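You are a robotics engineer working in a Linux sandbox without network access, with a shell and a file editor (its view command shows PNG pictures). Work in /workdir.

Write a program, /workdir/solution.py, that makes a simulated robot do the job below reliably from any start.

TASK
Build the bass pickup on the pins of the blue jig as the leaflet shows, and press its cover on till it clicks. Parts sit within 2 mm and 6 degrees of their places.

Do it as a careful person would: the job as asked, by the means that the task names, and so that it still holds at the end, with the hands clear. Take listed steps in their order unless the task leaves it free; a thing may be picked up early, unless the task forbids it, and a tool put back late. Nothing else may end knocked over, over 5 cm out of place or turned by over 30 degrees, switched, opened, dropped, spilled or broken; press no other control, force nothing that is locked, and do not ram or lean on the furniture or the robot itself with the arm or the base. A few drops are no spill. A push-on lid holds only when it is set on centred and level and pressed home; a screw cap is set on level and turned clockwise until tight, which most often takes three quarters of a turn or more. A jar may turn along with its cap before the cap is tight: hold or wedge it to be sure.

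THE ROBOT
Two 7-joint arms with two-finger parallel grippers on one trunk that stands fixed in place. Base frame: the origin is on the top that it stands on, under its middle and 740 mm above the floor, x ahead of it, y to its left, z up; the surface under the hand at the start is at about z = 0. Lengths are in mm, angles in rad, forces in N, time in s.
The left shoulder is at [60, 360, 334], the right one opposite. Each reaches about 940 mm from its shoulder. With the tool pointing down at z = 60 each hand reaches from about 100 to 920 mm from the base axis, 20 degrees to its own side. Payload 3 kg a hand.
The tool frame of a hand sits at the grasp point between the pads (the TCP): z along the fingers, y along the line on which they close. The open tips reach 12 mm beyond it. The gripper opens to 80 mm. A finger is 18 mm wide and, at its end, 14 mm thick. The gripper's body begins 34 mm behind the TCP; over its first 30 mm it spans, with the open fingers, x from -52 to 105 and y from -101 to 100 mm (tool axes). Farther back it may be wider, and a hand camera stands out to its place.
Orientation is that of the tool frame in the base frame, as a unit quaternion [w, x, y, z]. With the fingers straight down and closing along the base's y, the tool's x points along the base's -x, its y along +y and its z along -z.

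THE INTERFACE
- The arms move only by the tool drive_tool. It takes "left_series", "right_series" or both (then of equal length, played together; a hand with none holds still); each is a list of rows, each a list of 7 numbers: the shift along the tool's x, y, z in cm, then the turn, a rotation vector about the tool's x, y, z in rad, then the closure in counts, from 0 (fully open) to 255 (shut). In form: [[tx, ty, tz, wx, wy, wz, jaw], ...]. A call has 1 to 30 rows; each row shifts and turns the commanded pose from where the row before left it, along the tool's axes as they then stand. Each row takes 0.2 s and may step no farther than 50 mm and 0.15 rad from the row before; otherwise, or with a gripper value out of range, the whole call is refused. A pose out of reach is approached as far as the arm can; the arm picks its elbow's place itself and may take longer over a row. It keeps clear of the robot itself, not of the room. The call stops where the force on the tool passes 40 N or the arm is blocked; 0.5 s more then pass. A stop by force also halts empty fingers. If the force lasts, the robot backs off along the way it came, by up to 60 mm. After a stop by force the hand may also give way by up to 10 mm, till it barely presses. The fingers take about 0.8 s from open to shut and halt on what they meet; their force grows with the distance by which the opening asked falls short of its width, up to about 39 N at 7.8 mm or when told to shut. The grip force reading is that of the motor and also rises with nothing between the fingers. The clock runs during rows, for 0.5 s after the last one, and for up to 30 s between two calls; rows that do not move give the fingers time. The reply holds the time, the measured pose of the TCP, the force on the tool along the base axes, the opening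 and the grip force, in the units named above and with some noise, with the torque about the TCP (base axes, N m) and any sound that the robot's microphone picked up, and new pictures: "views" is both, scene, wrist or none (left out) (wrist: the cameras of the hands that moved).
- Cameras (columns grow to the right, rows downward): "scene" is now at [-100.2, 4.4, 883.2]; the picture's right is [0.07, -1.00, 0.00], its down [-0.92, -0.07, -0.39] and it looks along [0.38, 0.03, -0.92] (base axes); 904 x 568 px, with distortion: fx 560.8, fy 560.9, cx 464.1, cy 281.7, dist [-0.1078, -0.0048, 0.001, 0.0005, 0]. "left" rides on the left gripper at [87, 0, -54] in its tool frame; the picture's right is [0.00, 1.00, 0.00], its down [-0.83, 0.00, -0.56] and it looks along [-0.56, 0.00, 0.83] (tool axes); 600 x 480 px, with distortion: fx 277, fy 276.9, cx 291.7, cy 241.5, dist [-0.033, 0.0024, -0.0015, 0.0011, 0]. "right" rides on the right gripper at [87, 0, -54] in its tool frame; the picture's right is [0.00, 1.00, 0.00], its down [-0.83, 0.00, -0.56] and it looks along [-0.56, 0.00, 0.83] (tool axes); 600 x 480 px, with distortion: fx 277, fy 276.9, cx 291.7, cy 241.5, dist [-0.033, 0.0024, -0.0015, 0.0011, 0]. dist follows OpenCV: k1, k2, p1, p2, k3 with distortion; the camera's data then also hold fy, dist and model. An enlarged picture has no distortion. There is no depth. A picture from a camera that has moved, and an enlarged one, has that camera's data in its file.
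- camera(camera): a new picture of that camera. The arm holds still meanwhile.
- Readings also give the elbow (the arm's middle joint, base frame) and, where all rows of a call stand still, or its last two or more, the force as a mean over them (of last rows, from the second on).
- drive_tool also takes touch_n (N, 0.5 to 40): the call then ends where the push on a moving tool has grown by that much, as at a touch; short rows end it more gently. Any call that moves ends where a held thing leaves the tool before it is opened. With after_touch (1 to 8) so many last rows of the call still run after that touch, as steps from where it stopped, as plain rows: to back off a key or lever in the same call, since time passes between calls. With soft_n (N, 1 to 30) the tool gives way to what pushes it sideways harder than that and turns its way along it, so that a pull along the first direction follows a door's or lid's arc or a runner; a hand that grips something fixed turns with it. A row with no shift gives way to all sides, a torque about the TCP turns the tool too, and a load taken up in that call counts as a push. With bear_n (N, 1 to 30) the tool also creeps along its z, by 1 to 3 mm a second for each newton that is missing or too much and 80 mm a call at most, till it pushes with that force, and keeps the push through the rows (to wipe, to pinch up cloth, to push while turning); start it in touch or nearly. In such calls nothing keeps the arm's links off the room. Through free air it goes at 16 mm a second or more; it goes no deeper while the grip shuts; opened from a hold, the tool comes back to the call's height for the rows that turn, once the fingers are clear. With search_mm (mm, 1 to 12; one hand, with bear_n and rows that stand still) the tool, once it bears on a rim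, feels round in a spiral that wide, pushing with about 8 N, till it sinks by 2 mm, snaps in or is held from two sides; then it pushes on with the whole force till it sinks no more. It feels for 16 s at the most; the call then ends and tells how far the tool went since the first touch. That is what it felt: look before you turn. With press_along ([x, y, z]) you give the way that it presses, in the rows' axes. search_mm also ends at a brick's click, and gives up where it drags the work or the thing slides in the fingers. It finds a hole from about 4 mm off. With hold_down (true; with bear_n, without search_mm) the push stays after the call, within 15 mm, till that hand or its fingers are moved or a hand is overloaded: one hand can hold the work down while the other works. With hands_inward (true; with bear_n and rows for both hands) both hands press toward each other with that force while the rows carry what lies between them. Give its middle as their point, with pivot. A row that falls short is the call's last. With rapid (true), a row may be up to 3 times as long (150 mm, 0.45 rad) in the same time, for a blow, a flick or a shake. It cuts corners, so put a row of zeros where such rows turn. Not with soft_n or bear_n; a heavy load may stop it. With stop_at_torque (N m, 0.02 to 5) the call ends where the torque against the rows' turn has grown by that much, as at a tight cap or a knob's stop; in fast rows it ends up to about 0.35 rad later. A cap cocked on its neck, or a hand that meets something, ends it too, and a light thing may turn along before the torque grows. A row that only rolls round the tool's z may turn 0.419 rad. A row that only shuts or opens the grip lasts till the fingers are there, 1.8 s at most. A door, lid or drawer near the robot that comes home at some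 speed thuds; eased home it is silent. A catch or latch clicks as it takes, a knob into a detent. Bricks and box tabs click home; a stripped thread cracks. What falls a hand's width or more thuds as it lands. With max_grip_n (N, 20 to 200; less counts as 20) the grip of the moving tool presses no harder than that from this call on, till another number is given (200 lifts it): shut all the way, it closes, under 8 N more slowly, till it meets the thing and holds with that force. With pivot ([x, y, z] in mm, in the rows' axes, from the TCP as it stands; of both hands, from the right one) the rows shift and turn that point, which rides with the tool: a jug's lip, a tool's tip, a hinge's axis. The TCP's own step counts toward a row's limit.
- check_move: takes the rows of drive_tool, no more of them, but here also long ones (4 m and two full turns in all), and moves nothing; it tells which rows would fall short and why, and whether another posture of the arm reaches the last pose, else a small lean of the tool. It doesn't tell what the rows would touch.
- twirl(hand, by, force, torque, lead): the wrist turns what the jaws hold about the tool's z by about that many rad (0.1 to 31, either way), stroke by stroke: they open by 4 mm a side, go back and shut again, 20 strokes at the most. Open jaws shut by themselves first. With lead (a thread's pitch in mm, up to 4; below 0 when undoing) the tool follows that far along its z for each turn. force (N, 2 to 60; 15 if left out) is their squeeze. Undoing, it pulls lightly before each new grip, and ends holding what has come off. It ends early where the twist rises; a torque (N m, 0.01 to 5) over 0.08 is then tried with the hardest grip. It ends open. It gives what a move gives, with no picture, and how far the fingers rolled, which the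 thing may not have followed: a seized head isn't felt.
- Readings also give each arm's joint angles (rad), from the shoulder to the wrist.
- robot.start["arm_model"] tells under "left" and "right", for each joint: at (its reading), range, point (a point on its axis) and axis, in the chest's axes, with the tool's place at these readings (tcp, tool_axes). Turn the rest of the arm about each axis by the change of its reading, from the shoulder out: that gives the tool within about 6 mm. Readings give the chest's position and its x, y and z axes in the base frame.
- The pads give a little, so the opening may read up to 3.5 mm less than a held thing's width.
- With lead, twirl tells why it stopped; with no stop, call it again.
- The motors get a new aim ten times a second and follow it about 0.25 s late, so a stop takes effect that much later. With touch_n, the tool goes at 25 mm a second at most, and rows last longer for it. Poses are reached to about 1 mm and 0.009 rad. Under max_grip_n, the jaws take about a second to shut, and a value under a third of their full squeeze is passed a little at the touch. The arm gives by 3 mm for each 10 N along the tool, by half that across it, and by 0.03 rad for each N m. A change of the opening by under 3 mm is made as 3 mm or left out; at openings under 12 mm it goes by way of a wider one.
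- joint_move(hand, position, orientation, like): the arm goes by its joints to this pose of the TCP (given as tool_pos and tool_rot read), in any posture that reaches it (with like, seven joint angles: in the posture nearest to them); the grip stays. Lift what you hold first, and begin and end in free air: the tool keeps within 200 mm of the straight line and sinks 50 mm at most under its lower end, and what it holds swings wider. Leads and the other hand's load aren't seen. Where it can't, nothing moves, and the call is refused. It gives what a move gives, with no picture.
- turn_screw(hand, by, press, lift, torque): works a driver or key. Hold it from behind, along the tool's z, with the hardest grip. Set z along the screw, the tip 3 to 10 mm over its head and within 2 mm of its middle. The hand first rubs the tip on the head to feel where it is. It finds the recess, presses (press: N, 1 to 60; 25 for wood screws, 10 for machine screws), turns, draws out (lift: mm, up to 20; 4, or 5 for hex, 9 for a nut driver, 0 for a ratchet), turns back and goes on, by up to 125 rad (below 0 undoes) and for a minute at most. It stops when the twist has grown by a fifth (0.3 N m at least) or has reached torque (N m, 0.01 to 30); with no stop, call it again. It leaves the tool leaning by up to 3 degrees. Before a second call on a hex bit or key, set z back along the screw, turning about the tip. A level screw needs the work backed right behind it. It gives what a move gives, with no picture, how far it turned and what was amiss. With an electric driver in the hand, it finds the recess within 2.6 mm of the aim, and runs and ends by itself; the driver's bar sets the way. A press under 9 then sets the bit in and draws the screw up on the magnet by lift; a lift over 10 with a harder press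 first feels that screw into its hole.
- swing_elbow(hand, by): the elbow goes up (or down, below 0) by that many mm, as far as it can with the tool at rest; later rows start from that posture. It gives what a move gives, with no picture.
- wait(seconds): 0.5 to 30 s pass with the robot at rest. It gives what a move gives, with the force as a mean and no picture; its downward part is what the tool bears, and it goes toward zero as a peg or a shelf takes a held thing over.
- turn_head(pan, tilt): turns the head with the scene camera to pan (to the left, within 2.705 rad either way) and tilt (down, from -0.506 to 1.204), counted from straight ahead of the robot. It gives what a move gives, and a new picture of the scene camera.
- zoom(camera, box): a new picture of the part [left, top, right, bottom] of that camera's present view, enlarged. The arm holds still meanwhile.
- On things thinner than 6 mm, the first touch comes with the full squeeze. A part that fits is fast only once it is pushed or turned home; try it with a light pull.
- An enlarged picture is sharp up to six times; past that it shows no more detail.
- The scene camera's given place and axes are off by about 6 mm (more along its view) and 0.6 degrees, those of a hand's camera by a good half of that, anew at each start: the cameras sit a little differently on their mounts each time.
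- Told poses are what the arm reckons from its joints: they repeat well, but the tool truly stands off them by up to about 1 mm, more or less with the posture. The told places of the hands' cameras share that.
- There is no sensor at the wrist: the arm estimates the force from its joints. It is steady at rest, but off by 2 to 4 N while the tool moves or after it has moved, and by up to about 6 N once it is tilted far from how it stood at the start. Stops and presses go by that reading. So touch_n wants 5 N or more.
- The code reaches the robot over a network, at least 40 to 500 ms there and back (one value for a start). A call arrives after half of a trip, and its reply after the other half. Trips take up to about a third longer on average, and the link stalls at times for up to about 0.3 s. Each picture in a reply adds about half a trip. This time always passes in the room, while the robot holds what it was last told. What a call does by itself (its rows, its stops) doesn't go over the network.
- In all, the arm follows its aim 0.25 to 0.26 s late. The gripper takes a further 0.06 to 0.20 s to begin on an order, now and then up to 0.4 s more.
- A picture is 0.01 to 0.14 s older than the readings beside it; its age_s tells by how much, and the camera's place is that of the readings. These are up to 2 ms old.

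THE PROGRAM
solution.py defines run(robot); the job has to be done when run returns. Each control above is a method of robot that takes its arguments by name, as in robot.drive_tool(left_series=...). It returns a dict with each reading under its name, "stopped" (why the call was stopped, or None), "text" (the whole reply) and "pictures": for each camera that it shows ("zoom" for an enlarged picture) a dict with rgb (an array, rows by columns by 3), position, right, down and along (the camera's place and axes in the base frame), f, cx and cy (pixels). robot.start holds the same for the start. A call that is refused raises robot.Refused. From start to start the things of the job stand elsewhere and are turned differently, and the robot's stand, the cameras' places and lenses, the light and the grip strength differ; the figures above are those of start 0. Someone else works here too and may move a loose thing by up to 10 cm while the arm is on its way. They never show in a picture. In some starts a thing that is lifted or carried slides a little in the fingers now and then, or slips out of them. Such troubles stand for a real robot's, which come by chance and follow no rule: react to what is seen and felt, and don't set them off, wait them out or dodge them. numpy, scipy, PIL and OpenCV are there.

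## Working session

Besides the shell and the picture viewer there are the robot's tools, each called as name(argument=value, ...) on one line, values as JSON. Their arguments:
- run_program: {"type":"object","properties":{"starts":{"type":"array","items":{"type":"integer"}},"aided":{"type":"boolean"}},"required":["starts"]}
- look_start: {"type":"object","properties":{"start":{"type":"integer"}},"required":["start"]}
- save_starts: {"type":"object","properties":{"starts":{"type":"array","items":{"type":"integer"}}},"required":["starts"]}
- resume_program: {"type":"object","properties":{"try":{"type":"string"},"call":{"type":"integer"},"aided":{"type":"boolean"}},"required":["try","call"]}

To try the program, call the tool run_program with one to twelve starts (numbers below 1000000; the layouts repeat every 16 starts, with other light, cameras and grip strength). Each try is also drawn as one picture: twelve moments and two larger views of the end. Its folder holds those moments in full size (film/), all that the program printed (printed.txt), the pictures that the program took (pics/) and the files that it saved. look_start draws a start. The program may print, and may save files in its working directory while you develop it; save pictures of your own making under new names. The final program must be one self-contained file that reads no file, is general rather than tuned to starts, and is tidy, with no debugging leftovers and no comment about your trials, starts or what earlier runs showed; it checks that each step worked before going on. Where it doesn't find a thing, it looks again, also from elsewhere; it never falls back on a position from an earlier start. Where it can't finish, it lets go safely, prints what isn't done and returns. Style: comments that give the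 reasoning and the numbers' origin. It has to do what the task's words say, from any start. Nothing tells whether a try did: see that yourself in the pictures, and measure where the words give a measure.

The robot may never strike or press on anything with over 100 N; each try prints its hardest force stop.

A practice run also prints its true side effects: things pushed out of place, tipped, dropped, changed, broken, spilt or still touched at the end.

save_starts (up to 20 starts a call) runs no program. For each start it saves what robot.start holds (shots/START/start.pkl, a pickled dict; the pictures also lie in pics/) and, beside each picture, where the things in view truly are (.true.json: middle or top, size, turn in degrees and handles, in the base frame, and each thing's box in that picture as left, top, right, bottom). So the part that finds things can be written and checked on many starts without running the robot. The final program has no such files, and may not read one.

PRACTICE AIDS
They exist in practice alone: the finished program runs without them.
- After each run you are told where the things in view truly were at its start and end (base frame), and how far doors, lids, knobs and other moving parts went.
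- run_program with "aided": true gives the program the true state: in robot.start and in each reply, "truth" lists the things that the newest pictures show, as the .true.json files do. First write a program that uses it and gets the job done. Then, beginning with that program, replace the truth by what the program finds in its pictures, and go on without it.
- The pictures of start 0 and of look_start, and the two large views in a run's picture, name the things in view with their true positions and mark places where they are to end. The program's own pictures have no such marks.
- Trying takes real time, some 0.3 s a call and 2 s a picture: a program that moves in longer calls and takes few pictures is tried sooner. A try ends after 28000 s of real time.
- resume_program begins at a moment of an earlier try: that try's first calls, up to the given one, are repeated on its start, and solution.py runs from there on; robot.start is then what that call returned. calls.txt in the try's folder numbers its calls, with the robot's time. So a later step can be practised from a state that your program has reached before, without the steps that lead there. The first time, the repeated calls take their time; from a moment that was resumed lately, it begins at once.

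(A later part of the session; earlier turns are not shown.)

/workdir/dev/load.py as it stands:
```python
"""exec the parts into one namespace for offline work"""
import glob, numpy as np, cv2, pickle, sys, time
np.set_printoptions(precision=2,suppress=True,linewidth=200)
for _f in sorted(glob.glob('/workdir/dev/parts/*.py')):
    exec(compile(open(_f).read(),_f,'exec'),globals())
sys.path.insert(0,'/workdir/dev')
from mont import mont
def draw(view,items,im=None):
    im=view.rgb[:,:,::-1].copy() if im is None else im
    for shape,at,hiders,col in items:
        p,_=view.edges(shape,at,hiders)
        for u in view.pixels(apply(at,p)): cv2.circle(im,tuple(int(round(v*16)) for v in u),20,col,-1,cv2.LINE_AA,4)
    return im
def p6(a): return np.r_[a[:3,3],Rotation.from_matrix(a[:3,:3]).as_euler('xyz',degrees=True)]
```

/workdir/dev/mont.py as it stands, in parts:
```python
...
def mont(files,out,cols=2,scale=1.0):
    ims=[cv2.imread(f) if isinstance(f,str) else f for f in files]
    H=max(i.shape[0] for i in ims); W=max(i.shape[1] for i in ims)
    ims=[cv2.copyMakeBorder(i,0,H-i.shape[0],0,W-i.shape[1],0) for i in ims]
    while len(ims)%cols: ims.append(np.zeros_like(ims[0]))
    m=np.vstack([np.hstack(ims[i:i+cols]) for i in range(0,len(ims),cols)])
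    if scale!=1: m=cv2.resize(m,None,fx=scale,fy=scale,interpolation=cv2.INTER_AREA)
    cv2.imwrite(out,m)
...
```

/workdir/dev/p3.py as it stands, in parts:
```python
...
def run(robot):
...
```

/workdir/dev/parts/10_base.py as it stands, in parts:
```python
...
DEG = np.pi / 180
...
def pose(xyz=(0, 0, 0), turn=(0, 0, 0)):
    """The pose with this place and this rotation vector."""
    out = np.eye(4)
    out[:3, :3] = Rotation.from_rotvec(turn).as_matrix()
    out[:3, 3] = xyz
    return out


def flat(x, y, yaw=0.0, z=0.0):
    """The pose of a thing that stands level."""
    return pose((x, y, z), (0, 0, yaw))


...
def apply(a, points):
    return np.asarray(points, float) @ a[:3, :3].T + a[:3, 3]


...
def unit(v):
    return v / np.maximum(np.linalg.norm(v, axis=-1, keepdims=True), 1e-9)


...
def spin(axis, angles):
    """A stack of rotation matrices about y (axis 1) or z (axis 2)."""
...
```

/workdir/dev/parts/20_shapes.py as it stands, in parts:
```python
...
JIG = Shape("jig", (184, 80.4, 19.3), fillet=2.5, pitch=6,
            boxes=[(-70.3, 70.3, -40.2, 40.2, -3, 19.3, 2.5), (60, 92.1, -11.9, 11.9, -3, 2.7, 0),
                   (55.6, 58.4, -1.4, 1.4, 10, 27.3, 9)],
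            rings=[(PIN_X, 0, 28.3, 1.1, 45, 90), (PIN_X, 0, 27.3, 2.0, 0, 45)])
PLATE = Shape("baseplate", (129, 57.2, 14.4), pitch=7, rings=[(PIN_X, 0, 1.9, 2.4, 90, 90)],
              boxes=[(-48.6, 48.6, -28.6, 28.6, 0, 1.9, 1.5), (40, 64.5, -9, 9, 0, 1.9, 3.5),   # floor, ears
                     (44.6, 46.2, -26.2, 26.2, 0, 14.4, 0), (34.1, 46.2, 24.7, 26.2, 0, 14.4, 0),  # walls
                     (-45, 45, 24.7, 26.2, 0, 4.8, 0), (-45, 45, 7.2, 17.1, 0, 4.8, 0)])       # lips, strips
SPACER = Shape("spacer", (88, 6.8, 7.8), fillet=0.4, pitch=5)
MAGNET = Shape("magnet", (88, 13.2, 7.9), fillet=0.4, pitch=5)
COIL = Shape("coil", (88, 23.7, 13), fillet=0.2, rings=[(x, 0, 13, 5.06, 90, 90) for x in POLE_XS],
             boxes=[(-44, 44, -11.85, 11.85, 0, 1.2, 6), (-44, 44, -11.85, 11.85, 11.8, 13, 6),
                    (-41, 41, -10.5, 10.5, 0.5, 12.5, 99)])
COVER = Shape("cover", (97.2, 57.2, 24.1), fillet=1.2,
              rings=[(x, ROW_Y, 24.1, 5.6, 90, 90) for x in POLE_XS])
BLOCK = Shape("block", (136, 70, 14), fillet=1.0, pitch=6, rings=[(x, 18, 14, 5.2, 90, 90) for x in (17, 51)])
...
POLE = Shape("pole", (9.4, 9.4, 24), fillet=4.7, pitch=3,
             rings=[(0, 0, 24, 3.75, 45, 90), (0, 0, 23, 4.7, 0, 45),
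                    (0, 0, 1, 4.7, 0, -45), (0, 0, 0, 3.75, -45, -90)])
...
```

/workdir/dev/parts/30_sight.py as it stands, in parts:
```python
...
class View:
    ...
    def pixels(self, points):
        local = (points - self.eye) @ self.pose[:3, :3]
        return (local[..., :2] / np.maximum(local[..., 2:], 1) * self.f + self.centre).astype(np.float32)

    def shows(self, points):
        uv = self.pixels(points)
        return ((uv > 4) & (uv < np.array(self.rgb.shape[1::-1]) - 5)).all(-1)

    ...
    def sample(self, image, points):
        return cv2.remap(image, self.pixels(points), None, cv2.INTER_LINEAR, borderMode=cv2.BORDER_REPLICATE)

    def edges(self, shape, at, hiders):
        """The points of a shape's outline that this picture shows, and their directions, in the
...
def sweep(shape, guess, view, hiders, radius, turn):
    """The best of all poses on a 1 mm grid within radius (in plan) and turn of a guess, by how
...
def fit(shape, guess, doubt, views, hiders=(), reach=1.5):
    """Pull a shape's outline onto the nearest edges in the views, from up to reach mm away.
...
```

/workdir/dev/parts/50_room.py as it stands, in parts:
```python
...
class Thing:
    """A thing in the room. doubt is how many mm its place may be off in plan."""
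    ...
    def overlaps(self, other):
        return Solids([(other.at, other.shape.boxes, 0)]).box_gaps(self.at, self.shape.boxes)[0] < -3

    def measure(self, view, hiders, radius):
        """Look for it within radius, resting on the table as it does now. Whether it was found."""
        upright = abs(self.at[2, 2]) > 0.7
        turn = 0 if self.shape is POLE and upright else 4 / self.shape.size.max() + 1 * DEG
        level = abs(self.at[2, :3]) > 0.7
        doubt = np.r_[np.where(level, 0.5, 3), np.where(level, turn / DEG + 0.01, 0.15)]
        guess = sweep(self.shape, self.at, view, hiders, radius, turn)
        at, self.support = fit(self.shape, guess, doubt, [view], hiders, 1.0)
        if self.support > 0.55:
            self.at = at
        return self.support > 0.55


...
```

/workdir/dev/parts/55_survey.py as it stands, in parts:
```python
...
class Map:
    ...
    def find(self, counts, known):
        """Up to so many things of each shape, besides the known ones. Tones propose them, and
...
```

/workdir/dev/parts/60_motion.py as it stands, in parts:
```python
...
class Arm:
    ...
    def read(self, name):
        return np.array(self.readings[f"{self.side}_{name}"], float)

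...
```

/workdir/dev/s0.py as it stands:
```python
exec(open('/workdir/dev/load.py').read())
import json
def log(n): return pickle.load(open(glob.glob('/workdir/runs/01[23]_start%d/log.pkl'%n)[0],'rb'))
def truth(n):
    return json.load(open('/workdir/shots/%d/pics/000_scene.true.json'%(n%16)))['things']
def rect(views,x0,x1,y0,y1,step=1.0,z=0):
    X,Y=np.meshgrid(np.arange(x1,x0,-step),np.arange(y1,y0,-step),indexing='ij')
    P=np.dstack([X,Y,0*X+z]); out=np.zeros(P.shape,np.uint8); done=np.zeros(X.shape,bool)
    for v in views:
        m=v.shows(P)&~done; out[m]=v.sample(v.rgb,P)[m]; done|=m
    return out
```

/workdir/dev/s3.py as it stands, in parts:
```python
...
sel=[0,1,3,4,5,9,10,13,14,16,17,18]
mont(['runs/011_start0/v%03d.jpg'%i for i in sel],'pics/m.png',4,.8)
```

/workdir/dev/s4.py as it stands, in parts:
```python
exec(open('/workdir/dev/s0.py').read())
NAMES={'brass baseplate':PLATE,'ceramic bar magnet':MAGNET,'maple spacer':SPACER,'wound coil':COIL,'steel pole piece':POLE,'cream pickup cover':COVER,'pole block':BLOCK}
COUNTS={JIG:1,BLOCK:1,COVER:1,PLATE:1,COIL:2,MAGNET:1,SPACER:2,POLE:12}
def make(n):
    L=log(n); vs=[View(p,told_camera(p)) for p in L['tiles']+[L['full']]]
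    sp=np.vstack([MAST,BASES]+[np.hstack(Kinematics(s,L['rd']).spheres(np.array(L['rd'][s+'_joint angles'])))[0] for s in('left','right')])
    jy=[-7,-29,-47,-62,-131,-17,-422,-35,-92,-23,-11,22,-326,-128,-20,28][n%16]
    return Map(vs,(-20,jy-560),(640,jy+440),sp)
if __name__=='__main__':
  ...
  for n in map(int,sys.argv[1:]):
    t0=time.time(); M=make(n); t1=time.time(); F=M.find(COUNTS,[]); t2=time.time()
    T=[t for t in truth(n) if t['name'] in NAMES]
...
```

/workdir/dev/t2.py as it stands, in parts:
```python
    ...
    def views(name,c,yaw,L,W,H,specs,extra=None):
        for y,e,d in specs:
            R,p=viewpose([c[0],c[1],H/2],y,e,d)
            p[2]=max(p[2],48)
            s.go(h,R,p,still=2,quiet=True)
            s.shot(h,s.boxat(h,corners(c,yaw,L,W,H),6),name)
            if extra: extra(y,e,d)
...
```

```bash
cd /workdir && sed -i 's/sp=np.vstack(\[MAST,BASES\]/sp=np.vstack([MAST[:8],BASES]/' dev/s4.py && cat > /tmp/a.py <<'E'
__name__='x'
exec(open('/workdir/dev/s4.py').read())
ims=[]
for n in (16,22):
    M=make(n); im=np.zeros(M.places.shape,np.uint8)
    for v in M.views[::-1]:
        m=v.shows(M.places); im[m]=v.sample(v.rgb,M.places)[m]
    import cProfile; cProfile.run('F=M.find(COUNTS,[])','/tmp/prof')
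    im[~M.open]=im[~M.open]*(1,.4,1); ims.append(im[::-1,::-1,::-1].copy()); ims.append(np.uint8(np.clip(128+M.tones*(400,128,200),0,255))[::-1,::-1,::-1].copy())
mont(ims,'pics/m.png',2,1.3)
import pstats; pstats.Stats('/tmp/prof').sort_stats('tottime').print_stats(8)
E
python3 /tmp/a.py | tail -16
```

```text
         420888 function calls in 10.209 seconds

   Ordered by: internal time
   List reduced from 193 to 8 due to restriction <8>

   ncalls  tottime  percall  cumtime  percall filename:lineno(function)
      260    5.865    0.023    5.865    0.023 {filter2D}
    23892    0.954    0.000    0.954    0.000 {method 'reduce' of 'numpy.ufunc' objects}
       69    0.456    0.007    6.743    0.098 /workdir/dev/parts/55_survey.py:60(candidates)
     3756    0.410    0.000    0.431    0.000 /workdir/dev/parts/30_sight.py:29(pixels)
       60    0.216    0.004    0.818    0.014 /workdir/dev/parts/30_sight.py:18(edge_maps)
       60    0.214    0.004    1.647    0.027 /workdir/dev/parts/30_sight.py:55(sweep)
    12964    0.192    0.000    0.197    0.000 /workdir/dev/parts/10_base.py:34(apply)
      480    0.182    0.000    0.773    0.002 /workdir/dev/parts/30_sight.py:118(nearest_edge)
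```

View /workdir/pics/m.png

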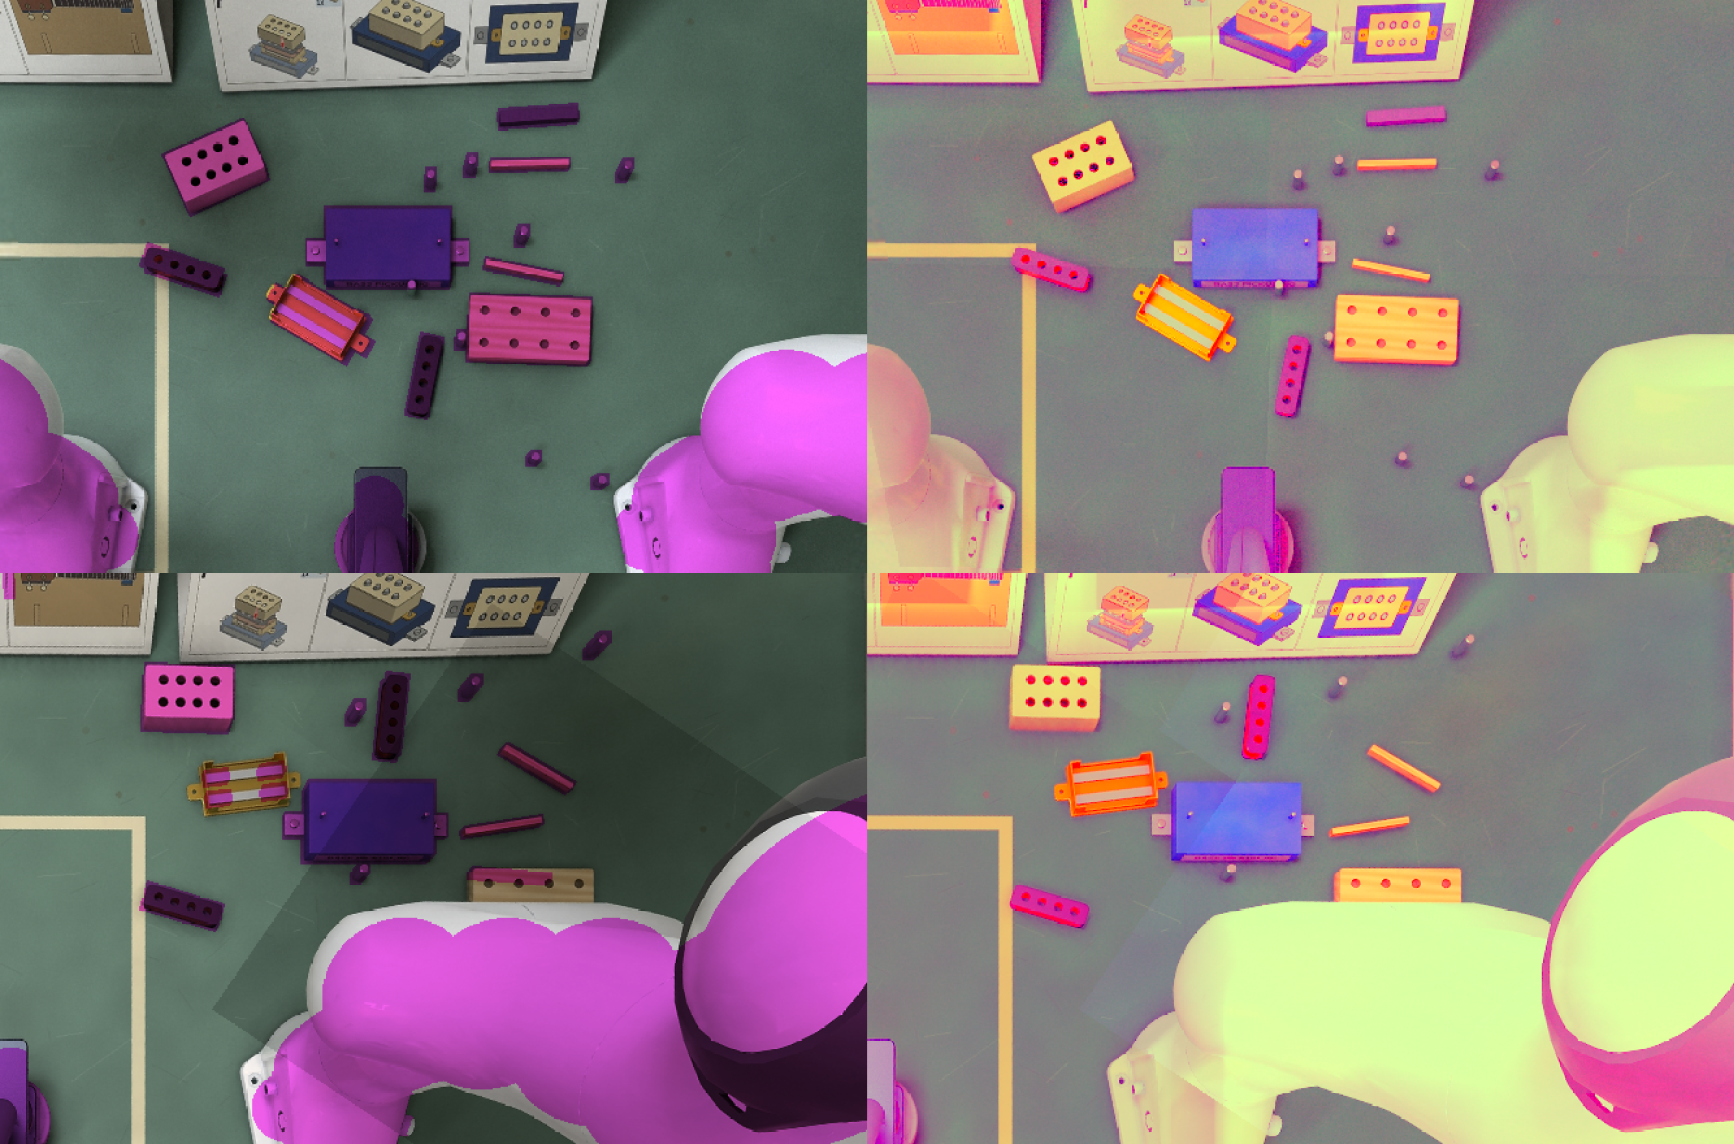

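```bash
cd /workdir && cat > dev/parts/55_survey.py <<'E'
# ---------------------------------------------------------------- finding things on the table
CELL = 1.5
LYING = pose((-12, 0, 4.7), (0, 90 * DEG, 0))     # a pole on its side, from the spot under its middle
# Tones are (mean, spread) of red cast, brightness and blue cast, as logs against the table's
# green. They were measured on each thing's top, and hold under any light and camera.
WOOD, DARK = ((0.38, 0.44, -0.2), (0.08, 0.35, 0.1)), ((0.22, -0.55, 0.16), (0.08, 0.45, 0.08))
STEEL = ((0.23, 0.45, 0.1), (0.07, 0.4, 0.07))
# What to look for, big things first: shape, its resting pose, its top (length, width, height), tone.
LOOKS = [(JIG, np.eye(4), (140, 80, 19), ((-0.1, -0.3, 0.65), (0.25, 0.6, 0.22))),
         (BLOCK, np.eye(4), BLOCK.size, WOOD),
         (COVER, np.eye(4), COVER.size, ((0.27, 0.68, -0.04), (0.07, 0.3, 0.08))),
         (PLATE, np.eye(4), (97, 57, 5), ((0.42, 0.3, -0.65), (0.22, 0.8, 0.4))),
         (COIL, np.eye(4), COIL.size, DARK), (MAGNET, np.eye(4), MAGNET.size, DARK),
         (SPACER, np.eye(4), SPACER.size, WOOD),
         (POLE, LYING, (22, 7, 8), STEEL), (POLE, np.eye(4), (7, 7, 24), STEEL)]


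def blobs(mask, size):
    """The parts of a mask that a square of this many mm fits into, with the corners it misses."""
    square, step = (np.ones((int(mm / CELL) | 1,) * 2, np.uint8) for mm in (size, size / 7))
    mask = cv2.medianBlur(np.uint8(mask), 5)
    return cv2.dilate(cv2.morphologyEx(mask, cv2.MORPH_OPEN, square), step) & mask > 0


class Map:
    """A part of the table from above, made from enlarged views of one camera. Each point is drawn
    where its sight line meets the table. spheres and hiders are the robot's parts in the way."""

    def __init__(self, views, low, high, spheres, hiders=()):
        self.views, self.eye, self.low, self.hiders = views, views[0].eye, np.array(low), list(hiders)
        self.places = np.dstack(np.meshgrid(*map(np.arange, low, high, (CELL, CELL)), 0, indexing="ij"))
        self.tones = np.zeros(self.places.shape, np.float32)
        self.seen = np.zeros(self.places.shape[:2], bool)
        for view in views:
            shown = view.shows(self.places)
            tones = np.log(view.sample(view.rgb, self.places) + np.float32(1))
            tones[..., ::2] -= tones[..., 1:2]
            green = shown & (tones[..., ::2].max(2) < -0.05)
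            if green.sum() > 500:
                tones -= np.median(tones[green], axis=0)
                green &= abs(tones[..., ::2]).max(2) < 0.06
                weight, light = (cv2.blur(np.float32(a), (81, 81)) for a in (green, green * tones[..., 1]))
                tones[..., 1] -= light / (weight + 0.01)
                self.tones[shown & ~self.seen] = tones[shown & ~self.seen]
                self.seen |= shown
        self.bare = self.seen & (abs(self.tones[..., ::2]).max(2) < 0.11)
        rays, robot = np.float32(unit(self.places - self.eye)), np.zeros_like(self.seen)
        for *centre, radius in spheres - (*self.eye, -15):
            if np.linalg.norm(centre) > radius + 30:
                robot |= rays @ np.float32(centre) > np.sqrt(np.dot(centre, centre) - radius ** 2)
        # The spheres are fatter than the robot: small things beside it stay in sight.
        self.seen &= ~(robot & blobs(~self.bare, 27))
        # No loose thing is 130 mm across: what is, is a leaflet, a wall or the floor.
        self.big = blobs(~self.bare, 130) & self.seen
        self.open = self.seen & ~self.big                 # not yet put down to anything
        for at, boxes in hiders:
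            self.cover(at, boxes)

    def cells(self, points):
        drawn = self.eye[:2] + (points - self.eye)[..., :2] * self.eye[2] / (self.eye[2] - points[..., 2:])
        return (drawn - self.low) / CELL

    def cover(self, at, boxes):
        """Close the cells that these boxes hide."""
        for box in boxes:
            corners = apply(at, list(itertools.product(*(box + ((-1.5,), (1.5,))).T)))
            if corners[:, 2].max() < self.eye[2] - 5:
                hull = cv2.convexHull(np.round(self.cells(corners)[:, ::-1]).astype(np.int32))
                cv2.fillConvexPoly(self.open.view(np.uint8), hull, 0)

    def candidates(self, top, tone):
        """(score, pose) wherever a rectangle of that tone stands out from what is round it."""
        like = np.exp(-(((self.tones - np.float32(tone[0])) / np.float32(tone[1])) ** 2).sum(2) ** 2 / 6) * self.open
        scale = self.eye[2] / (self.eye[2] - top[2])
        half = np.array(top[:2]) / 2 * scale
        reach = int((np.hypot(*half) + 10) / CELL)
        grid = np.dstack(np.mgrid[-reach:reach + 1, -reach:reach + 1]) * CELL
        yaws, kernels = np.arange(0, np.pi, max(4 / half[0], 5 * DEG) if top[0] > top[1] else np.pi), []
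        for yaw in yaws:
            beyond = abs(grid @ spin(2, yaw)[:2, :2]) - half
            rim = (beyond.max(2) > 3) & (beyond.max(2) < 8)
            inside, ends, sides = beyond.max(2) < 0, rim & (beyond[..., 1] < 0), rim & (beyond[..., 0] < 0)
            kernels.append(inside / inside.sum() - 0.5 * (ends / ends.sum() + sides / sides.sum()))
        patches = cv2.dilate(np.uint8(like > 0.3), np.ones((13, 13)))
        for column, row, columns, rows, _ in cv2.connectedComponentsWithStats(patches)[2][1:]:
            part = np.s_[row:row + rows, column:column + columns]
            if like[part].sum() > 0.15 * inside.sum():
                scores = np.array([cv2.filter2D(like[part], -1, k, borderType=cv2.BORDER_CONSTANT) for k in kernels])
                best = scores.max(0)
                while best.max() > 0.15:
                    i, j = map(int, np.unravel_index(best.argmax(), best.shape))
                    spot = self.eye + (self.places[part][i, j] - self.eye) / scale
                    yield best[i, j], flat(*spot[:2], yaws[scores[:, i, j].argmax()])
                    cv2.circle(best, (j, i), int((half.mean() + 5) / CELL), 0, -1)

    def find(self, counts, known):
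        """Up to so many things of each shape, besides the known ones. Tones propose them, and
        their outlines have to bear that out."""
        found = []
        for thing in known:
            self.cover(thing.at, thing.shape.boxes)
        for shape, rest, top, tone in LOOKS:
            if counts.get(shape, 0) < 1:
                continue
            hiders = self.hiders + [(t.at, t.shape.boxes) for t in known + found]
            best = sorted(self.candidates(top, tone), key=lambda c: -c[0])[:counts[shape] + 3]
            hits = [Thing(shape, spot @ rest) for _, spot in best]
            for thing in hits:
                view = max(self.views, key=lambda v: v.shows(thing.corners()).mean() * v.f ** 0.1)
                thing.measure(view, hiders, 4 if shape is POLE else 6)
            for thing in sorted(hits, key=lambda t: -t.support):
                if thing.support > 0.55 and not any(thing.overlaps(other) for other in known + found):
                    found.append(thing)
                    self.cover(thing.at, shape.boxes)
        found.sort(key=lambda t: -t.support)
        return [t for shape, count in counts.items() for t in [t for t in found if t.shape is shape][:count]]

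    def fixtures(self):
        """The leaflets, which lean back by 20 degrees, as slabs that rise from the far end of the
        bare table, and the wall at the table's right end."""
        x, y = self.places[:, 0, 0], self.places[0, :, 1]
        ends = self.big & np.roll(~self.big & self.seen, 3, 0) & (x[:, None] > 350)
        fronts = np.where(ends.any(0), x[ends.argmax(0)], np.inf)
        out = []
        for first in range(0, len(y) - 30, 30):
            front = np.sort(fronts[first:first + 30])[4]
            if np.isfinite(front):
                slab = np.array([[(0, -5, 0), (150, 30 * CELL + 5, 285)]])
                out.append((pose((front, y[first], 0), (0, 20 * DEG, 0)), slab, 3))
        ends = self.big & np.roll(self.bare, -3, 1) & (y < -450)
        if ends.any(1).sum() > 30:
            wall = np.median(y[ends.argmax(1)][ends.any(1)])
            out.append((np.eye(4), np.array([[(-600, wall - 200, 0), (1000, wall, 1200)]]), 5))
        return out
E
sed -i 's/return Map(vs,(-20,jy-560),(640,jy+440),sp)/return Map(vs,(-20,-1000),(680,520),sp)/; s/sp=np.vstack(\[MAST\[:8\],BASES\]/sp=np.vstack([MAST[:12],BASES]/' dev/s4.py
cat >> dev/s4.py <<'E'
    fx=M.fixtures(); print('    ',[int(f[0][0,3]-off[0]) if f[2]==3 else ('wall',int(f[1][0,1,1])) for f in fx],[ (t['centre'][0]-96.5,t['centre'][1],t['yaw']) for t in truth(n) if 'leaflet' in t['name']])
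E
python3 dev/s4.py $(seq 16 31)
```

```text
16 t 1.2 5.0 off [ 7.25 -8.22] maxerr 4.0 j67 b99 c96 b58 c100 c96 m79 s91 s90 p86 p85 p83 p83 p81 p78 p64 p62 p56 ['MISS steel pole piece [294.0, -34.0]', 'MISS steel pole piece [427.0, -274.0]', 'EXTRA pole [ 645. -255.] tilt 0 0.64', 'EXTRA pole [646. 203.] tilt 0 0.62', 'EXTRA pole [ 430. -277.] tilt 89 0.56']
     [539, 539, 536, 535, 533, 532, 530, 529, 527, 526, 527, 536, 536, 536, 536, 536, 535, ('wall', -601)] [(526.5, -24.0, -88.0)]
17 t 1.1 5.0 off [ 2.68 -7.41] maxerr 4.2 j71 b80 c80 b88 c97 c92 m94 s91 s89 p91 p89 p87 p87 p84 p78 p77 p67 []
     [539, 539, 538, 538, 536, 536, 535, 535, 533, 533, 628, 530, 529, 529, 529, 529, 529, ('wall', -590)] [(536.5, -38.0, -89.0)]
18 t 0.9 3.5 off [ 2.19 -3.27] maxerr 1.4 j96 b88 c90 b91 c98 c94 m85 s100 s93 p85 p83 p83 p79 p78 p74 p70 p61 ['EXTRA pole [ 658. -342.] tilt 90 0.61']
     [585, 453, 453, 453, 453, 453, 453, 453, 453, 453, 453, 484, 484, 484, 484, 484, 483, 483, 484, ('wall', -641)] [(450.5, -80.0, -90.0), (480.5, 398.0, -90.0)]
19 t 0.7 3.8 off [-10.24  11.9 ] maxerr 2.8 j69 b83 c88 b89 c100 c98 m88 s97 s85 p87 p80 p74 p69 p68 p67 p67 p64 p64 p56 ['MISS steel pole piece [449.0, -270.0]', 'EXTRA pole [ 682. -351.] tilt 90 0.67', 'EXTRA pole [683. 166.] tilt 89 0.64', 'EXTRA pole [ 450. -268.] tilt 89 0.56']
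     [677, 512, 486, 485, 485, 483, 483, 483, 483, 482, 482, 482, 480, 480, 480, 480, 480, 480, 480, ('wall', -616)] [(480.5, 398.0, -90.0)]
20 t 1.0 4.8 off [4.37 6.58] maxerr 2.6 j78 b92 c93 b85 c92 c81 m97 s100 s88 p85 p82 p82 p82 p80 p79 p77 p76 p62 ['EXTRA pole [ 188. -115.] tilt 0 0.77', 'EXTRA pole [  62. -168.] tilt 0 0.76', 'EXTRA pole [ 645. -389.] tilt 0 0.62']
     [599, 542, 541, 541, 541, 539, 539, 539, 539, 538, 538, 533, 533, 533, 532, 532, 532, 533, 533, ('wall', -680)] [(536.5, -153.0, -89.0), (530.5, 348.0, -90.0)]
21 t 0.9 3.3 off [-8.15  7.14] maxerr 8.8 j75 b82 c81 b56 c100 c100 m86 s85 s82 p90 p87 p81 p80 p79 p79 p69 p68 []
     [523, 522, 523, 525, 528, 529, 531, 534, 535, 537, 532, 532, 532, 532, 532, 532, ('wall', -571)] [(528.5, 0.0, -92.0)]
22 t 0.9 3.3 off [4.9  4.65] maxerr 4.3 j86 c89 c92 c91 s95 s94 p89 p80 p78 p70 p70 p70 p68 p64 p56 ['MISS brass baseplate [384.0, -269.0]', 'MISS ceramic bar magnet [159.0, -475.0]', 'MISS steel pole piece [217.0, -733.0]', 'MISS steel pole piece [216.0, -697.0]', 'MISS steel pole piece [149.0, -413.0]', 'MISS steel pole piece [239.0, -434.0]', 'EXTRA pole [ 402. -298.] tilt 89 0.70', 'EXTRA pole [ 370. -238.] tilt 90 0.70', 'EXTRA pole [ 378. -301.] tilt 89 0.68', 'EXTRA pole [ 395. -235.] tilt 90 0.64', 'EXTRA pole [ 657. -672.] tilt 90 0.56']
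     [600, 539, 537, 537, 536, 534, 534, 533, 531, 524, 524, 524, 539, 539, 539, 539, 539, 539, 540, 540, 540, 540, 521, 441, 440, 432] [(530.5, 48.0, -90.0)]
23 t 0.8 3.5 off [ 12.74 -12.08] maxerr 2.3 j71 b92 c96 b86 c100 c98 m96 s98 s92 p84 p82 p79 p76 p75 p73 p67 p66 []
     [564, 541, 540, 540, 540, 538, 538, 537, 537, 537, 535, 532, 532, 532, 531, 531, 531, ('wall', -604)] [(530.5, 448.0, -90.0)]
24 t 0.8 3.6 off [ 9.95 25.85] maxerr 9.2 j85 b91 c90 b58 c97 c96 m88 s85 s83 p87 p81 p81 p79 p78 p71 p60 ['MISS steel pole piece [123.0, -105.0]', 'MISS steel pole piece [294.0, -157.0]', 'EXTRA pole [ 651. -346.] tilt 89 0.60']
     [532, 532, 532, 534, 534, 534, 534, 535, 535, 535, 538, 537, 537, 538, 538, 537, 538, 538, ('wall', -658)] [(530.5, 348.0, -90.0)]
25 t 0.8 3.0 off [-8.15  0.34] maxerr 4.6 j82 b82 c91 c98 c91 m86 s77 s74 p84 p83 p81 p77 p77 p77 p68 p68 p61 p61 ['MISS brass baseplate [208.0, 207.0]', 'EXTRA pole [243. 191.] tilt 90 0.61', 'EXTRA pole [247. 215.] tilt 90 0.61']
     [640, 529, 529, 532, 534, 535, 538, 540, 541, 544, 546, 667, 537, 537, 538, 538, 540, 540, ('wall', -580)] [(536.5, -50.0, -92.0)]
26 t 0.9 4.1 off [ 1.28 10.38] maxerr 6.7 j82 b100 c96 c99 c98 m83 s98 s90 p92 p89 p86 p85 p83 p80 p78 p75 p66 p66 p64 p58 ['MISS brass baseplate [209.0, 121.0]', 'EXTRA pole [260. -87.] tilt 0 0.83', 'EXTRA pole [111. -46.] tilt 0 0.80', 'EXTRA pole [209. 161.] tilt 90 0.66', 'EXTRA pole [232. 152.] tilt 90 0.66', 'EXTRA pole [185. 100.] tilt 89 0.64', 'EXTRA pole [208.  91.] tilt 89 0.58']
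     [535, 535, 538, 539, 541, 542, 545, 547, 548, 550, 542, 539, 541, 541, 542, 542, ('wall', -581)] [(536.5, -6.0, -92.0), (530.5, 448.0, -90.0)]
27 t 0.9 4.2 off [-3.1  -4.88] maxerr 4.5 j77 b95 c91 b90 c100 c100 m84 s99 s98 p90 p84 p82 p80 p76 p76 p71 p70 []
     [682, 482, 482, 482, 482, 482, 482, 481, 481, 481, 481, 485, 485, 485, 487, 487, ('wall', -544)] [(478.5, 56.0, -89.0)]
28 t 0.8 3.2 off [-10.69  -1.08] maxerr 5.2 j65 c82 b72 c97 c93 m93 s74 s73 p90 p87 p67 p66 p62 p61 p60 ['MISS steel pole piece [455.0, -326.0]', 'MISS steel pole piece [223.0, -353.0]', 'MISS pole block [252.0, -492.0]', 'EXTRA pole [475. 444.] tilt 0 0.67', 'EXTRA pole [496. 438.] tilt 90 0.62', 'EXTRA pole [ 661. -620.] tilt 89 0.61', 'EXTRA pole [ 455. -327.] tilt 90 0.60']
     [602, 536, 536, 536, 535, 535, 535, 535, 535, 535, 535, 530, 530, 530, 532, 532, 532, 532, 532, 532, 532, 514, 514, 514, ('wall', -878)] [(530.5, 148.0, -90.0), (536.5, -360.0, -89.0)]
29 t 0.7 3.1 off [-4.95 -2.05] maxerr 6.1 j90 b86 c98 b66 c96 c96 m91 s95 s85 p87 p80 p79 p72 p72 p71 p69 p67 p64 p59 ['MISS steel pole piece [348.0, -129.0]', 'EXTRA pole [669. 151.] tilt 89 0.80', 'EXTRA pole [ 346. -129.] tilt 89 0.69', 'EXTRA pole [659. 123.] tilt 0 0.59']
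     [682, 526, 481, 482, 484, 484, 485, 487, 488, 488, 490, 491, 476, 476, 475, 475, 475, 475, 475, 473, ('wall', -686)] [(480.5, 348.0, -90.0)]
30 t 0.7 3.1 off [-4.38  4.8 ] maxerr 3.7 j82 b90 c92 c100 c95 m76 s98 s95 p89 p86 p85 p85 p83 p80 p77 p73 p67 p65 p59 p58 ['MISS brass baseplate [215.0, 154.0]', 'EXTRA pole [240. 180.] tilt 90 0.67', 'EXTRA pole [251. 159.] tilt 90 0.65', 'EXTRA pole [191. 126.] tilt 0 0.59', 'EXTRA pole [184. 149.] tilt 90 0.58']
     [627, 528, 530, 530, 530, 531, 531, 533, 533, 534, 534, 536, 536, 536, 537, 537, 537, ('wall', -578)] [(530.5, -7.0, -90.0)]
31 t 0.8 3.6 off [ 9.1  -1.93] maxerr 2.9 j87 b97 c92 b87 c99 c99 m77 s99 s94 p88 p84 p83 p83 p77 p67 p67 p65 p62 ['MISS steel pole piece [389.0, -2.0]', 'EXTRA pole [647. 261.] tilt 0 0.65', 'EXTRA pole [391.  -7.] tilt 90 0.62']
     [614, 539, 540, 540, 540, 542, 542, 542, 543, 543, 543, 536, 537, 537, 537, 537, ('wall', -541)] [(530.5, 498.0, -90.0)]
```

```bash
cd /workdir && python3 - <<'E'
p='/workdir/dev/parts/55_survey.py'; s=open(p).read()
a=s.index("        self.open = self.seen & ~self.big"); b=s.index("    def candidates")
s=s[:a]+'''        self.open = self.seen & ~self.big & ~np.maximum.accumulate(self.big & (self.places[..., 0] > 400))

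'''+s[b:]
a=s.index("    def find("); b=s.index("    def fixtures")
s=s[:a]+'''    def find(self, counts, known):
        """Up to so many things of each shape, besides the known ones. Tones propose them, and
        their outlines have to bear that out."""
        found = []

        def free(thing):
            return not any(thing.overlaps(other) for other in known + found)

        for shape, count in counts.items():
            hiders, hits = self.hiders + [(t.at, t.shape.boxes) for t in known + found], []
            for rest, top, tone in LOOKS[shape] if count > 0 else ():
                ranked = sorted(self.candidates(top, tone), key=lambda c: -c[0])
                hits += itertools.islice(filter(free, (Thing(shape, spot @ rest) for _, spot in ranked)), count + 3)
            for thing in hits:
                view = max(self.views, key=lambda v: v.shows(thing.corners()).mean() * v.f ** 0.1)
                thing.measure(view, hiders, 4 if shape is POLE else 7, 7 * DEG)
            for thing in sorted(hits, key=lambda t: -t.support):
                if count and thing.support > 0.55 and free(thing):
                    found.append(thing)
                    count -= 1
        return found

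'''+s[b:]
a=s.index("# What to look for"); b=s.index("def blobs")
s=s[:a]+'''# How a thing may rest on the table: its pose there, its top (length, width, height), its tone.
LOOKS = {JIG: [(LEVEL, (140, 80, 19), ((-0.1, -0.3, 0.65), (0.25, 0.6, 0.22)))],
         BLOCK: [(LEVEL, BLOCK.size, WOOD)],
         COVER: [(LEVEL, COVER.size, ((0.27, 0.68, -0.04), (0.07, 0.3, 0.08)))],
         PLATE: [(LEVEL, (97, 57, 5), ((0.42, 0.3, -0.65), (0.22, 0.8, 0.4)))],
         COIL: [(LEVEL, COIL.size, DARK)], MAGNET: [(LEVEL, MAGNET.size, DARK)],
         SPACER: [(LEVEL, SPACER.size, WOOD)],
         POLE: [(LEVEL, (7, 7, 24), STEEL), (LYING, (22, 7, 8), STEEL)]}


'''+s[b:]
s=s.replace("LYING = pose(","LEVEL = np.eye(4)\nLYING = pose(")
open(p,'w').write(s)
p='/workdir/dev/parts/50_room.py'; s=open(p).read()
s=s.replace("def measure(self, view, hiders, radius):","def measure(self, view, hiders, radius, turn):").replace("turn = 0 if self.shape is POLE and upright else 4 / self.shape.size.max() + 1 * DEG","turn *= (not upright) * 4 if self.shape is POLE else 1").replace("[0] < -3","[0] < -2")
open(p,'w').write(s)
p='/workdir/dev/s0.py'; s=open(p).read()
s=s.replace("""    return json.load(open('/workdir/shots/%d/pics/000_scene.true.json'%(n%16)))['things']""","""    return list({(t['name'],tuple(t['centre'])):t for f in glob.glob('/workdir/shots/%d/pics/*.true.json'%(n%16)) for t in json.load(open(f))['things']}.values())""")
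open(p,'w').write(s)
E
sed -i '$d' dev/s4.py; python3 dev/s4.py $(seq 16 31)
```

```text
16 t 1.0 5.8 off [ 7.25 -8.22] maxerr 4.0 j67 b99 c96 b58 c100 c96 m79 s91 s90 p86 p86 p85 p83 p83 p82 p81 p78 p64 p62 ['EXTRA pole [ 645. -255.] tilt 0 0.64', 'EXTRA pole [646. 203.] tilt 0 0.62']
17 t 1.1 6.3 off [ 2.68 -7.41] maxerr 4.2 j68 b80 c79 b89 c97 c92 m94 s89 s89 p91 p89 p87 p87 p84 p78 p77 p67 []
18 t 1.1 5.8 off [ 2.19 -3.27] maxerr 1.4 j96 b88 c90 b91 c98 c94 m85 s100 s92 p85 p83 p83 p79 p78 p74 p71 p70 ['EXTRA pole [ 659. -341.] tilt 0 0.71']
19 t 0.9 5.3 off [-10.23  11.9 ] maxerr 3.6 j69 b83 c88 b89 c100 c98 m88 s97 s85 p89 p87 p80 p74 p69 p68 p67 p66 p64 p64 p58 ['EXTRA pole [ 683. -351.] tilt 90 0.66', 'EXTRA pole [ 664. -329.] tilt 0 0.64', 'EXTRA pole [670. 164.] tilt 89 0.58']
20 t 0.9 5.2 off [4.37 6.57] maxerr 2.6 j79 b92 c91 b85 c92 c81 m97 s100 s88 p85 p82 p82 p82 p80 p79 p77 p76 p62 ['EXTRA pole [ 188. -115.] tilt 0 0.77', 'EXTRA pole [  62. -168.] tilt 0 0.76', 'EXTRA pole [ 645. -389.] tilt 0 0.62']
21 t 0.9 5.1 off [-8.15  7.14] maxerr 7.6 j75 b82 c81 b59 c100 c100 m86 s82 s81 p90 p87 p81 p80 p79 p79 p72 p72 p69 p68 ['EXTRA pole [333.  73.] tilt 0 0.72', 'EXTRA pole [332. -88.] tilt 0 0.72']
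22 t 0.9 5.3 off [4.9  4.65] maxerr 4.2 j85 c89 c92 c91 s95 s94 p89 p80 p78 p70 p70 p70 p68 p62 p57 ['MISS brass baseplate [384.0, -269.0]', 'MISS ceramic bar magnet [159.0, -475.0]', 'MISS steel pole piece [217.0, -733.0]', 'MISS steel pole piece [216.0, -697.0]', 'MISS steel pole piece [149.0, -413.0]', 'MISS steel pole piece [239.0, -434.0]', 'EXTRA pole [ 402. -298.] tilt 89 0.70', 'EXTRA pole [ 370. -238.] tilt 90 0.70', 'EXTRA pole [ 378. -301.] tilt 89 0.68', 'EXTRA pole [ 395. -235.] tilt 90 0.62', 'EXTRA pole [ 655. -671.] tilt 90 0.57']
23 t 0.9 5.3 off [ 12.74 -12.08] maxerr 2.3 j71 b92 c96 b86 c100 c98 m96 s98 s92 p84 p82 p79 p76 p75 p73 p67 p67 p66 p59 p55 ['EXTRA pole [337.  80.] tilt 90 0.67', 'EXTRA pole [337.  67.] tilt 90 0.59', 'EXTRA pole [ 56. 275.] tilt 90 0.55']
24 t 1.1 6.3 off [ 9.95 25.84] maxerr 9.0 j85 b91 c90 b59 c97 c96 m89 s85 s83 p87 p83 p81 p81 p79 p78 p71 p60 p55 ['MISS steel pole piece [123.0, -105.0]', 'EXTRA pole [ 654. -347.] tilt 89 0.60', 'EXTRA pole [ 3. 40.] tilt 89 0.55']
25 t 0.8 5.8 off [-8.15  0.34] maxerr 4.6 j81 b82 c91 c98 c91 m86 s77 s76 p84 p83 p81 p77 p77 p77 p69 p68 p68 p65 p61 p61 ['MISS brass baseplate [208.0, 207.0]', 'EXTRA pole [332. -88.] tilt 0 0.69', 'EXTRA pole [232. 183.] tilt 89 0.65', 'EXTRA pole [243. 191.] tilt 90 0.61', 'EXTRA pole [247. 215.] tilt 90 0.61']
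26 t 0.9 4.4 off [ 1.25 10.08] maxerr 6.7 j83 b100 c96 b57 c99 c98 m83 s98 s90 p92 p89 p86 p85 p83 p80 p78 p75 ['EXTRA pole [260. -87.] tilt 0 0.83', 'EXTRA pole [111. -46.] tilt 0 0.80']
27 t 0.9 5.3 off [-3.09 -4.88] maxerr 4.5 j77 b95 c92 b90 c100 c100 m84 s99 s98 p90 p84 p82 p80 p76 p76 p71 p70 p69 p67 p56 ['EXTRA pole [283. -39.] tilt 0 0.69', 'EXTRA pole [284. 123.] tilt 0 0.67', 'EXTRA pole [288. -31.] tilt 90 0.56']
28 t 0.8 5.1 off [-10.69  -1.13] maxerr 5.2 j65 c82 b81 c97 c93 m93 s73 s72 p90 p87 p85 p74 p69 p66 p61 p61 ['MISS steel pole piece [223.0, -353.0]', 'MISS pole block [252.0, -492.0]', 'EXTRA pole [476. 432.] tilt 0 0.74', 'EXTRA pole [475. 443.] tilt 0 0.69', 'EXTRA pole [491. 456.] tilt 90 0.61', 'EXTRA pole [ 661. -620.] tilt 89 0.61']
29 t 1.1 6.0 off [-6.1  -2.06] maxerr 5.9 j90 b86 c98 b80 c96 c96 m91 s95 s85 p87 p80 p79 p72 p72 p72 p67 p62 []
30 t 1.1 5.8 off [-4.29  4.8 ] maxerr 3.8 j82 b90 c91 c100 c95 m72 s98 s95 p89 p86 p85 p85 p83 p80 p77 p73 p73 p67 p65 p62 ['MISS brass baseplate [215.0, 154.0]', 'EXTRA pole [331. -89.] tilt 0 0.73', 'EXTRA pole [240. 180.] tilt 90 0.67', 'EXTRA pole [251. 159.] tilt 90 0.65', 'EXTRA pole [180. 147.] tilt 0 0.62']
31 t 0.8 5.6 off [ 9.1  -1.93] maxerr 2.9 j87 b97 c92 b87 c99 c99 m75 s99 s94 p88 p84 p83 p83 p79 p77 p67 p67 p65 ['EXTRA pole [647. 261.] tilt 0 0.65']
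```

```bash
cd /workdir && cat > /tmp/a.py <<'E'
__name__='x'
exec(open('/workdir/dev/s4.py').read())
ims=[]
for n in (16,21,22,25,30,24):
    M=make(n); rest,top,tone=LOOKS[PLATE][0]
    c=sorted(M.candidates(top,tone),key=lambda c:-c[0]); print(n,[(round(s,2),p6(a)[[0,1,5]]) for s,a in c[:3]],[ (t['centre'],t['yaw']) for t in truth(n) if 'brass' in t['name']])
    th=Thing(PLATE,c[0][1]); v=max(M.views,key=lambda v: v.shows(th.corners()).mean()*v.f**.1)
    g=sweep(PLATE,th.at,v,[],7,7*DEG); at,s=fit(PLATE,g,(3,3,.5,.15,.15,5),[v],[],1.0); print('  ',p6(g),p6(at),s)
    u=v.pixels(apply(at,(0,0,5))).astype(int); k=5
    im=cv2.resize(v.rgb[:,:,::-1],None,fx=k,fy=k,interpolation=cv2.INTER_CUBIC)
    for q in v.pixels(apply(at,v.edges(PLATE,at,[])[0])): cv2.circle(im,tuple(int(x) for x in (q+.5)*k),2,(0,0,255),-1)
    im=cv2.copyMakeBorder(im,500,500,500,500,0); u=u*k+500
    ims.append(cv2.resize(im[u[1]-450:u[1]+450,u[0]-500:u[0]+500],None,fx=.6,fy=.6))
mont(ims,'pics/m.png',3,1)
E
python3 /tmp/a.py | tail -16
```

```text
16 [(np.float32(0.45), array([264.48,  57.17,  60.  ])), (np.float32(0.35), array([ 254.04, -136.73,  175.  ])), (np.float32(0.35), array([ 254.04, -217.28,  175.  ]))] [([264.0, 72.0, 7.0], 60.0)]
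   [268.48  62.17   0.     0.     0.    59.  ] [268.78  62.07   0.52  -0.25  -0.04  59.57] 0.5871600123532085
21 [(np.float32(0.43), array([280.84, 195.81, 100.  ])), (np.float32(0.35), array([ 243.55, -147.24,    0.  ])), (np.float32(0.34), array([ 243.55, -221.82,    0.  ]))] [([286.0, 204.0, 7.0], -80.0)]
   [280.84 202.81   0.     0.     0.   101.  ] [280.85 204.12  -0.38   0.18  -0.01 100.7 ] 0.5807925892400295
22 [(np.float32(0.52), array([403.16, 488.03,   0.  ])), (np.float32(0.42), array([ 388.24, -248.82,   95.  ])), (np.float32(0.41), array([331.56, 407.48, 125.  ]))] [([384.0, -269.0, 7.0], 97.0)]
   [404.16 493.03   0.     0.     0.    -3.  ] [405.52 493.59   0.02  -0.01  -0.03  -4.77] 0.3277178410378819
25 [(np.float32(0.34), array([ 243.54, -151.63,    0.  ])), (np.float32(0.33), array([227.13, 203.35, 175.  ])), (np.float32(0.33), array([ 243.54, -229.19,    0.  ]))] [([208.0, 207.0, 7.0], -9.0)]
   [ 250.54 -150.63    0.      0.      0.     -6.  ] [ 250.33 -150.63   -0.06    0.02   -0.02   -5.65] 0.12718976395847137
30 [(np.float32(0.38), array([227.15, 166.02,  25.  ])), (np.float32(0.34), array([ 246.54, -148.7 ,    0.  ])), (np.float32(0.32), array([ 246.54, -226.26,    0.  ]))] [([215.0, 154.0, 7.0], 29.0)]
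   [221.15 163.02   0.     0.     0.    29.  ] [220.52 162.51  -0.41   0.11   0.    28.81] 0.5441167259924121
24 [(np.float32(0.35), array([ 259.98, -306.75,    0.  ])), (np.float32(0.35), array([ 259.98, -229.19,    0.  ])), (np.float32(0.31), array([239.1 , 137.72,  45.  ]))] [([218.0, 100.0, 7.0], -136.0)]
   [ 253.98 -310.75    0.      0.      0.      4.  ] [ 252.71 -310.64   -0.08   -0.03    0.05    2.06] 0.3303431866664787
```

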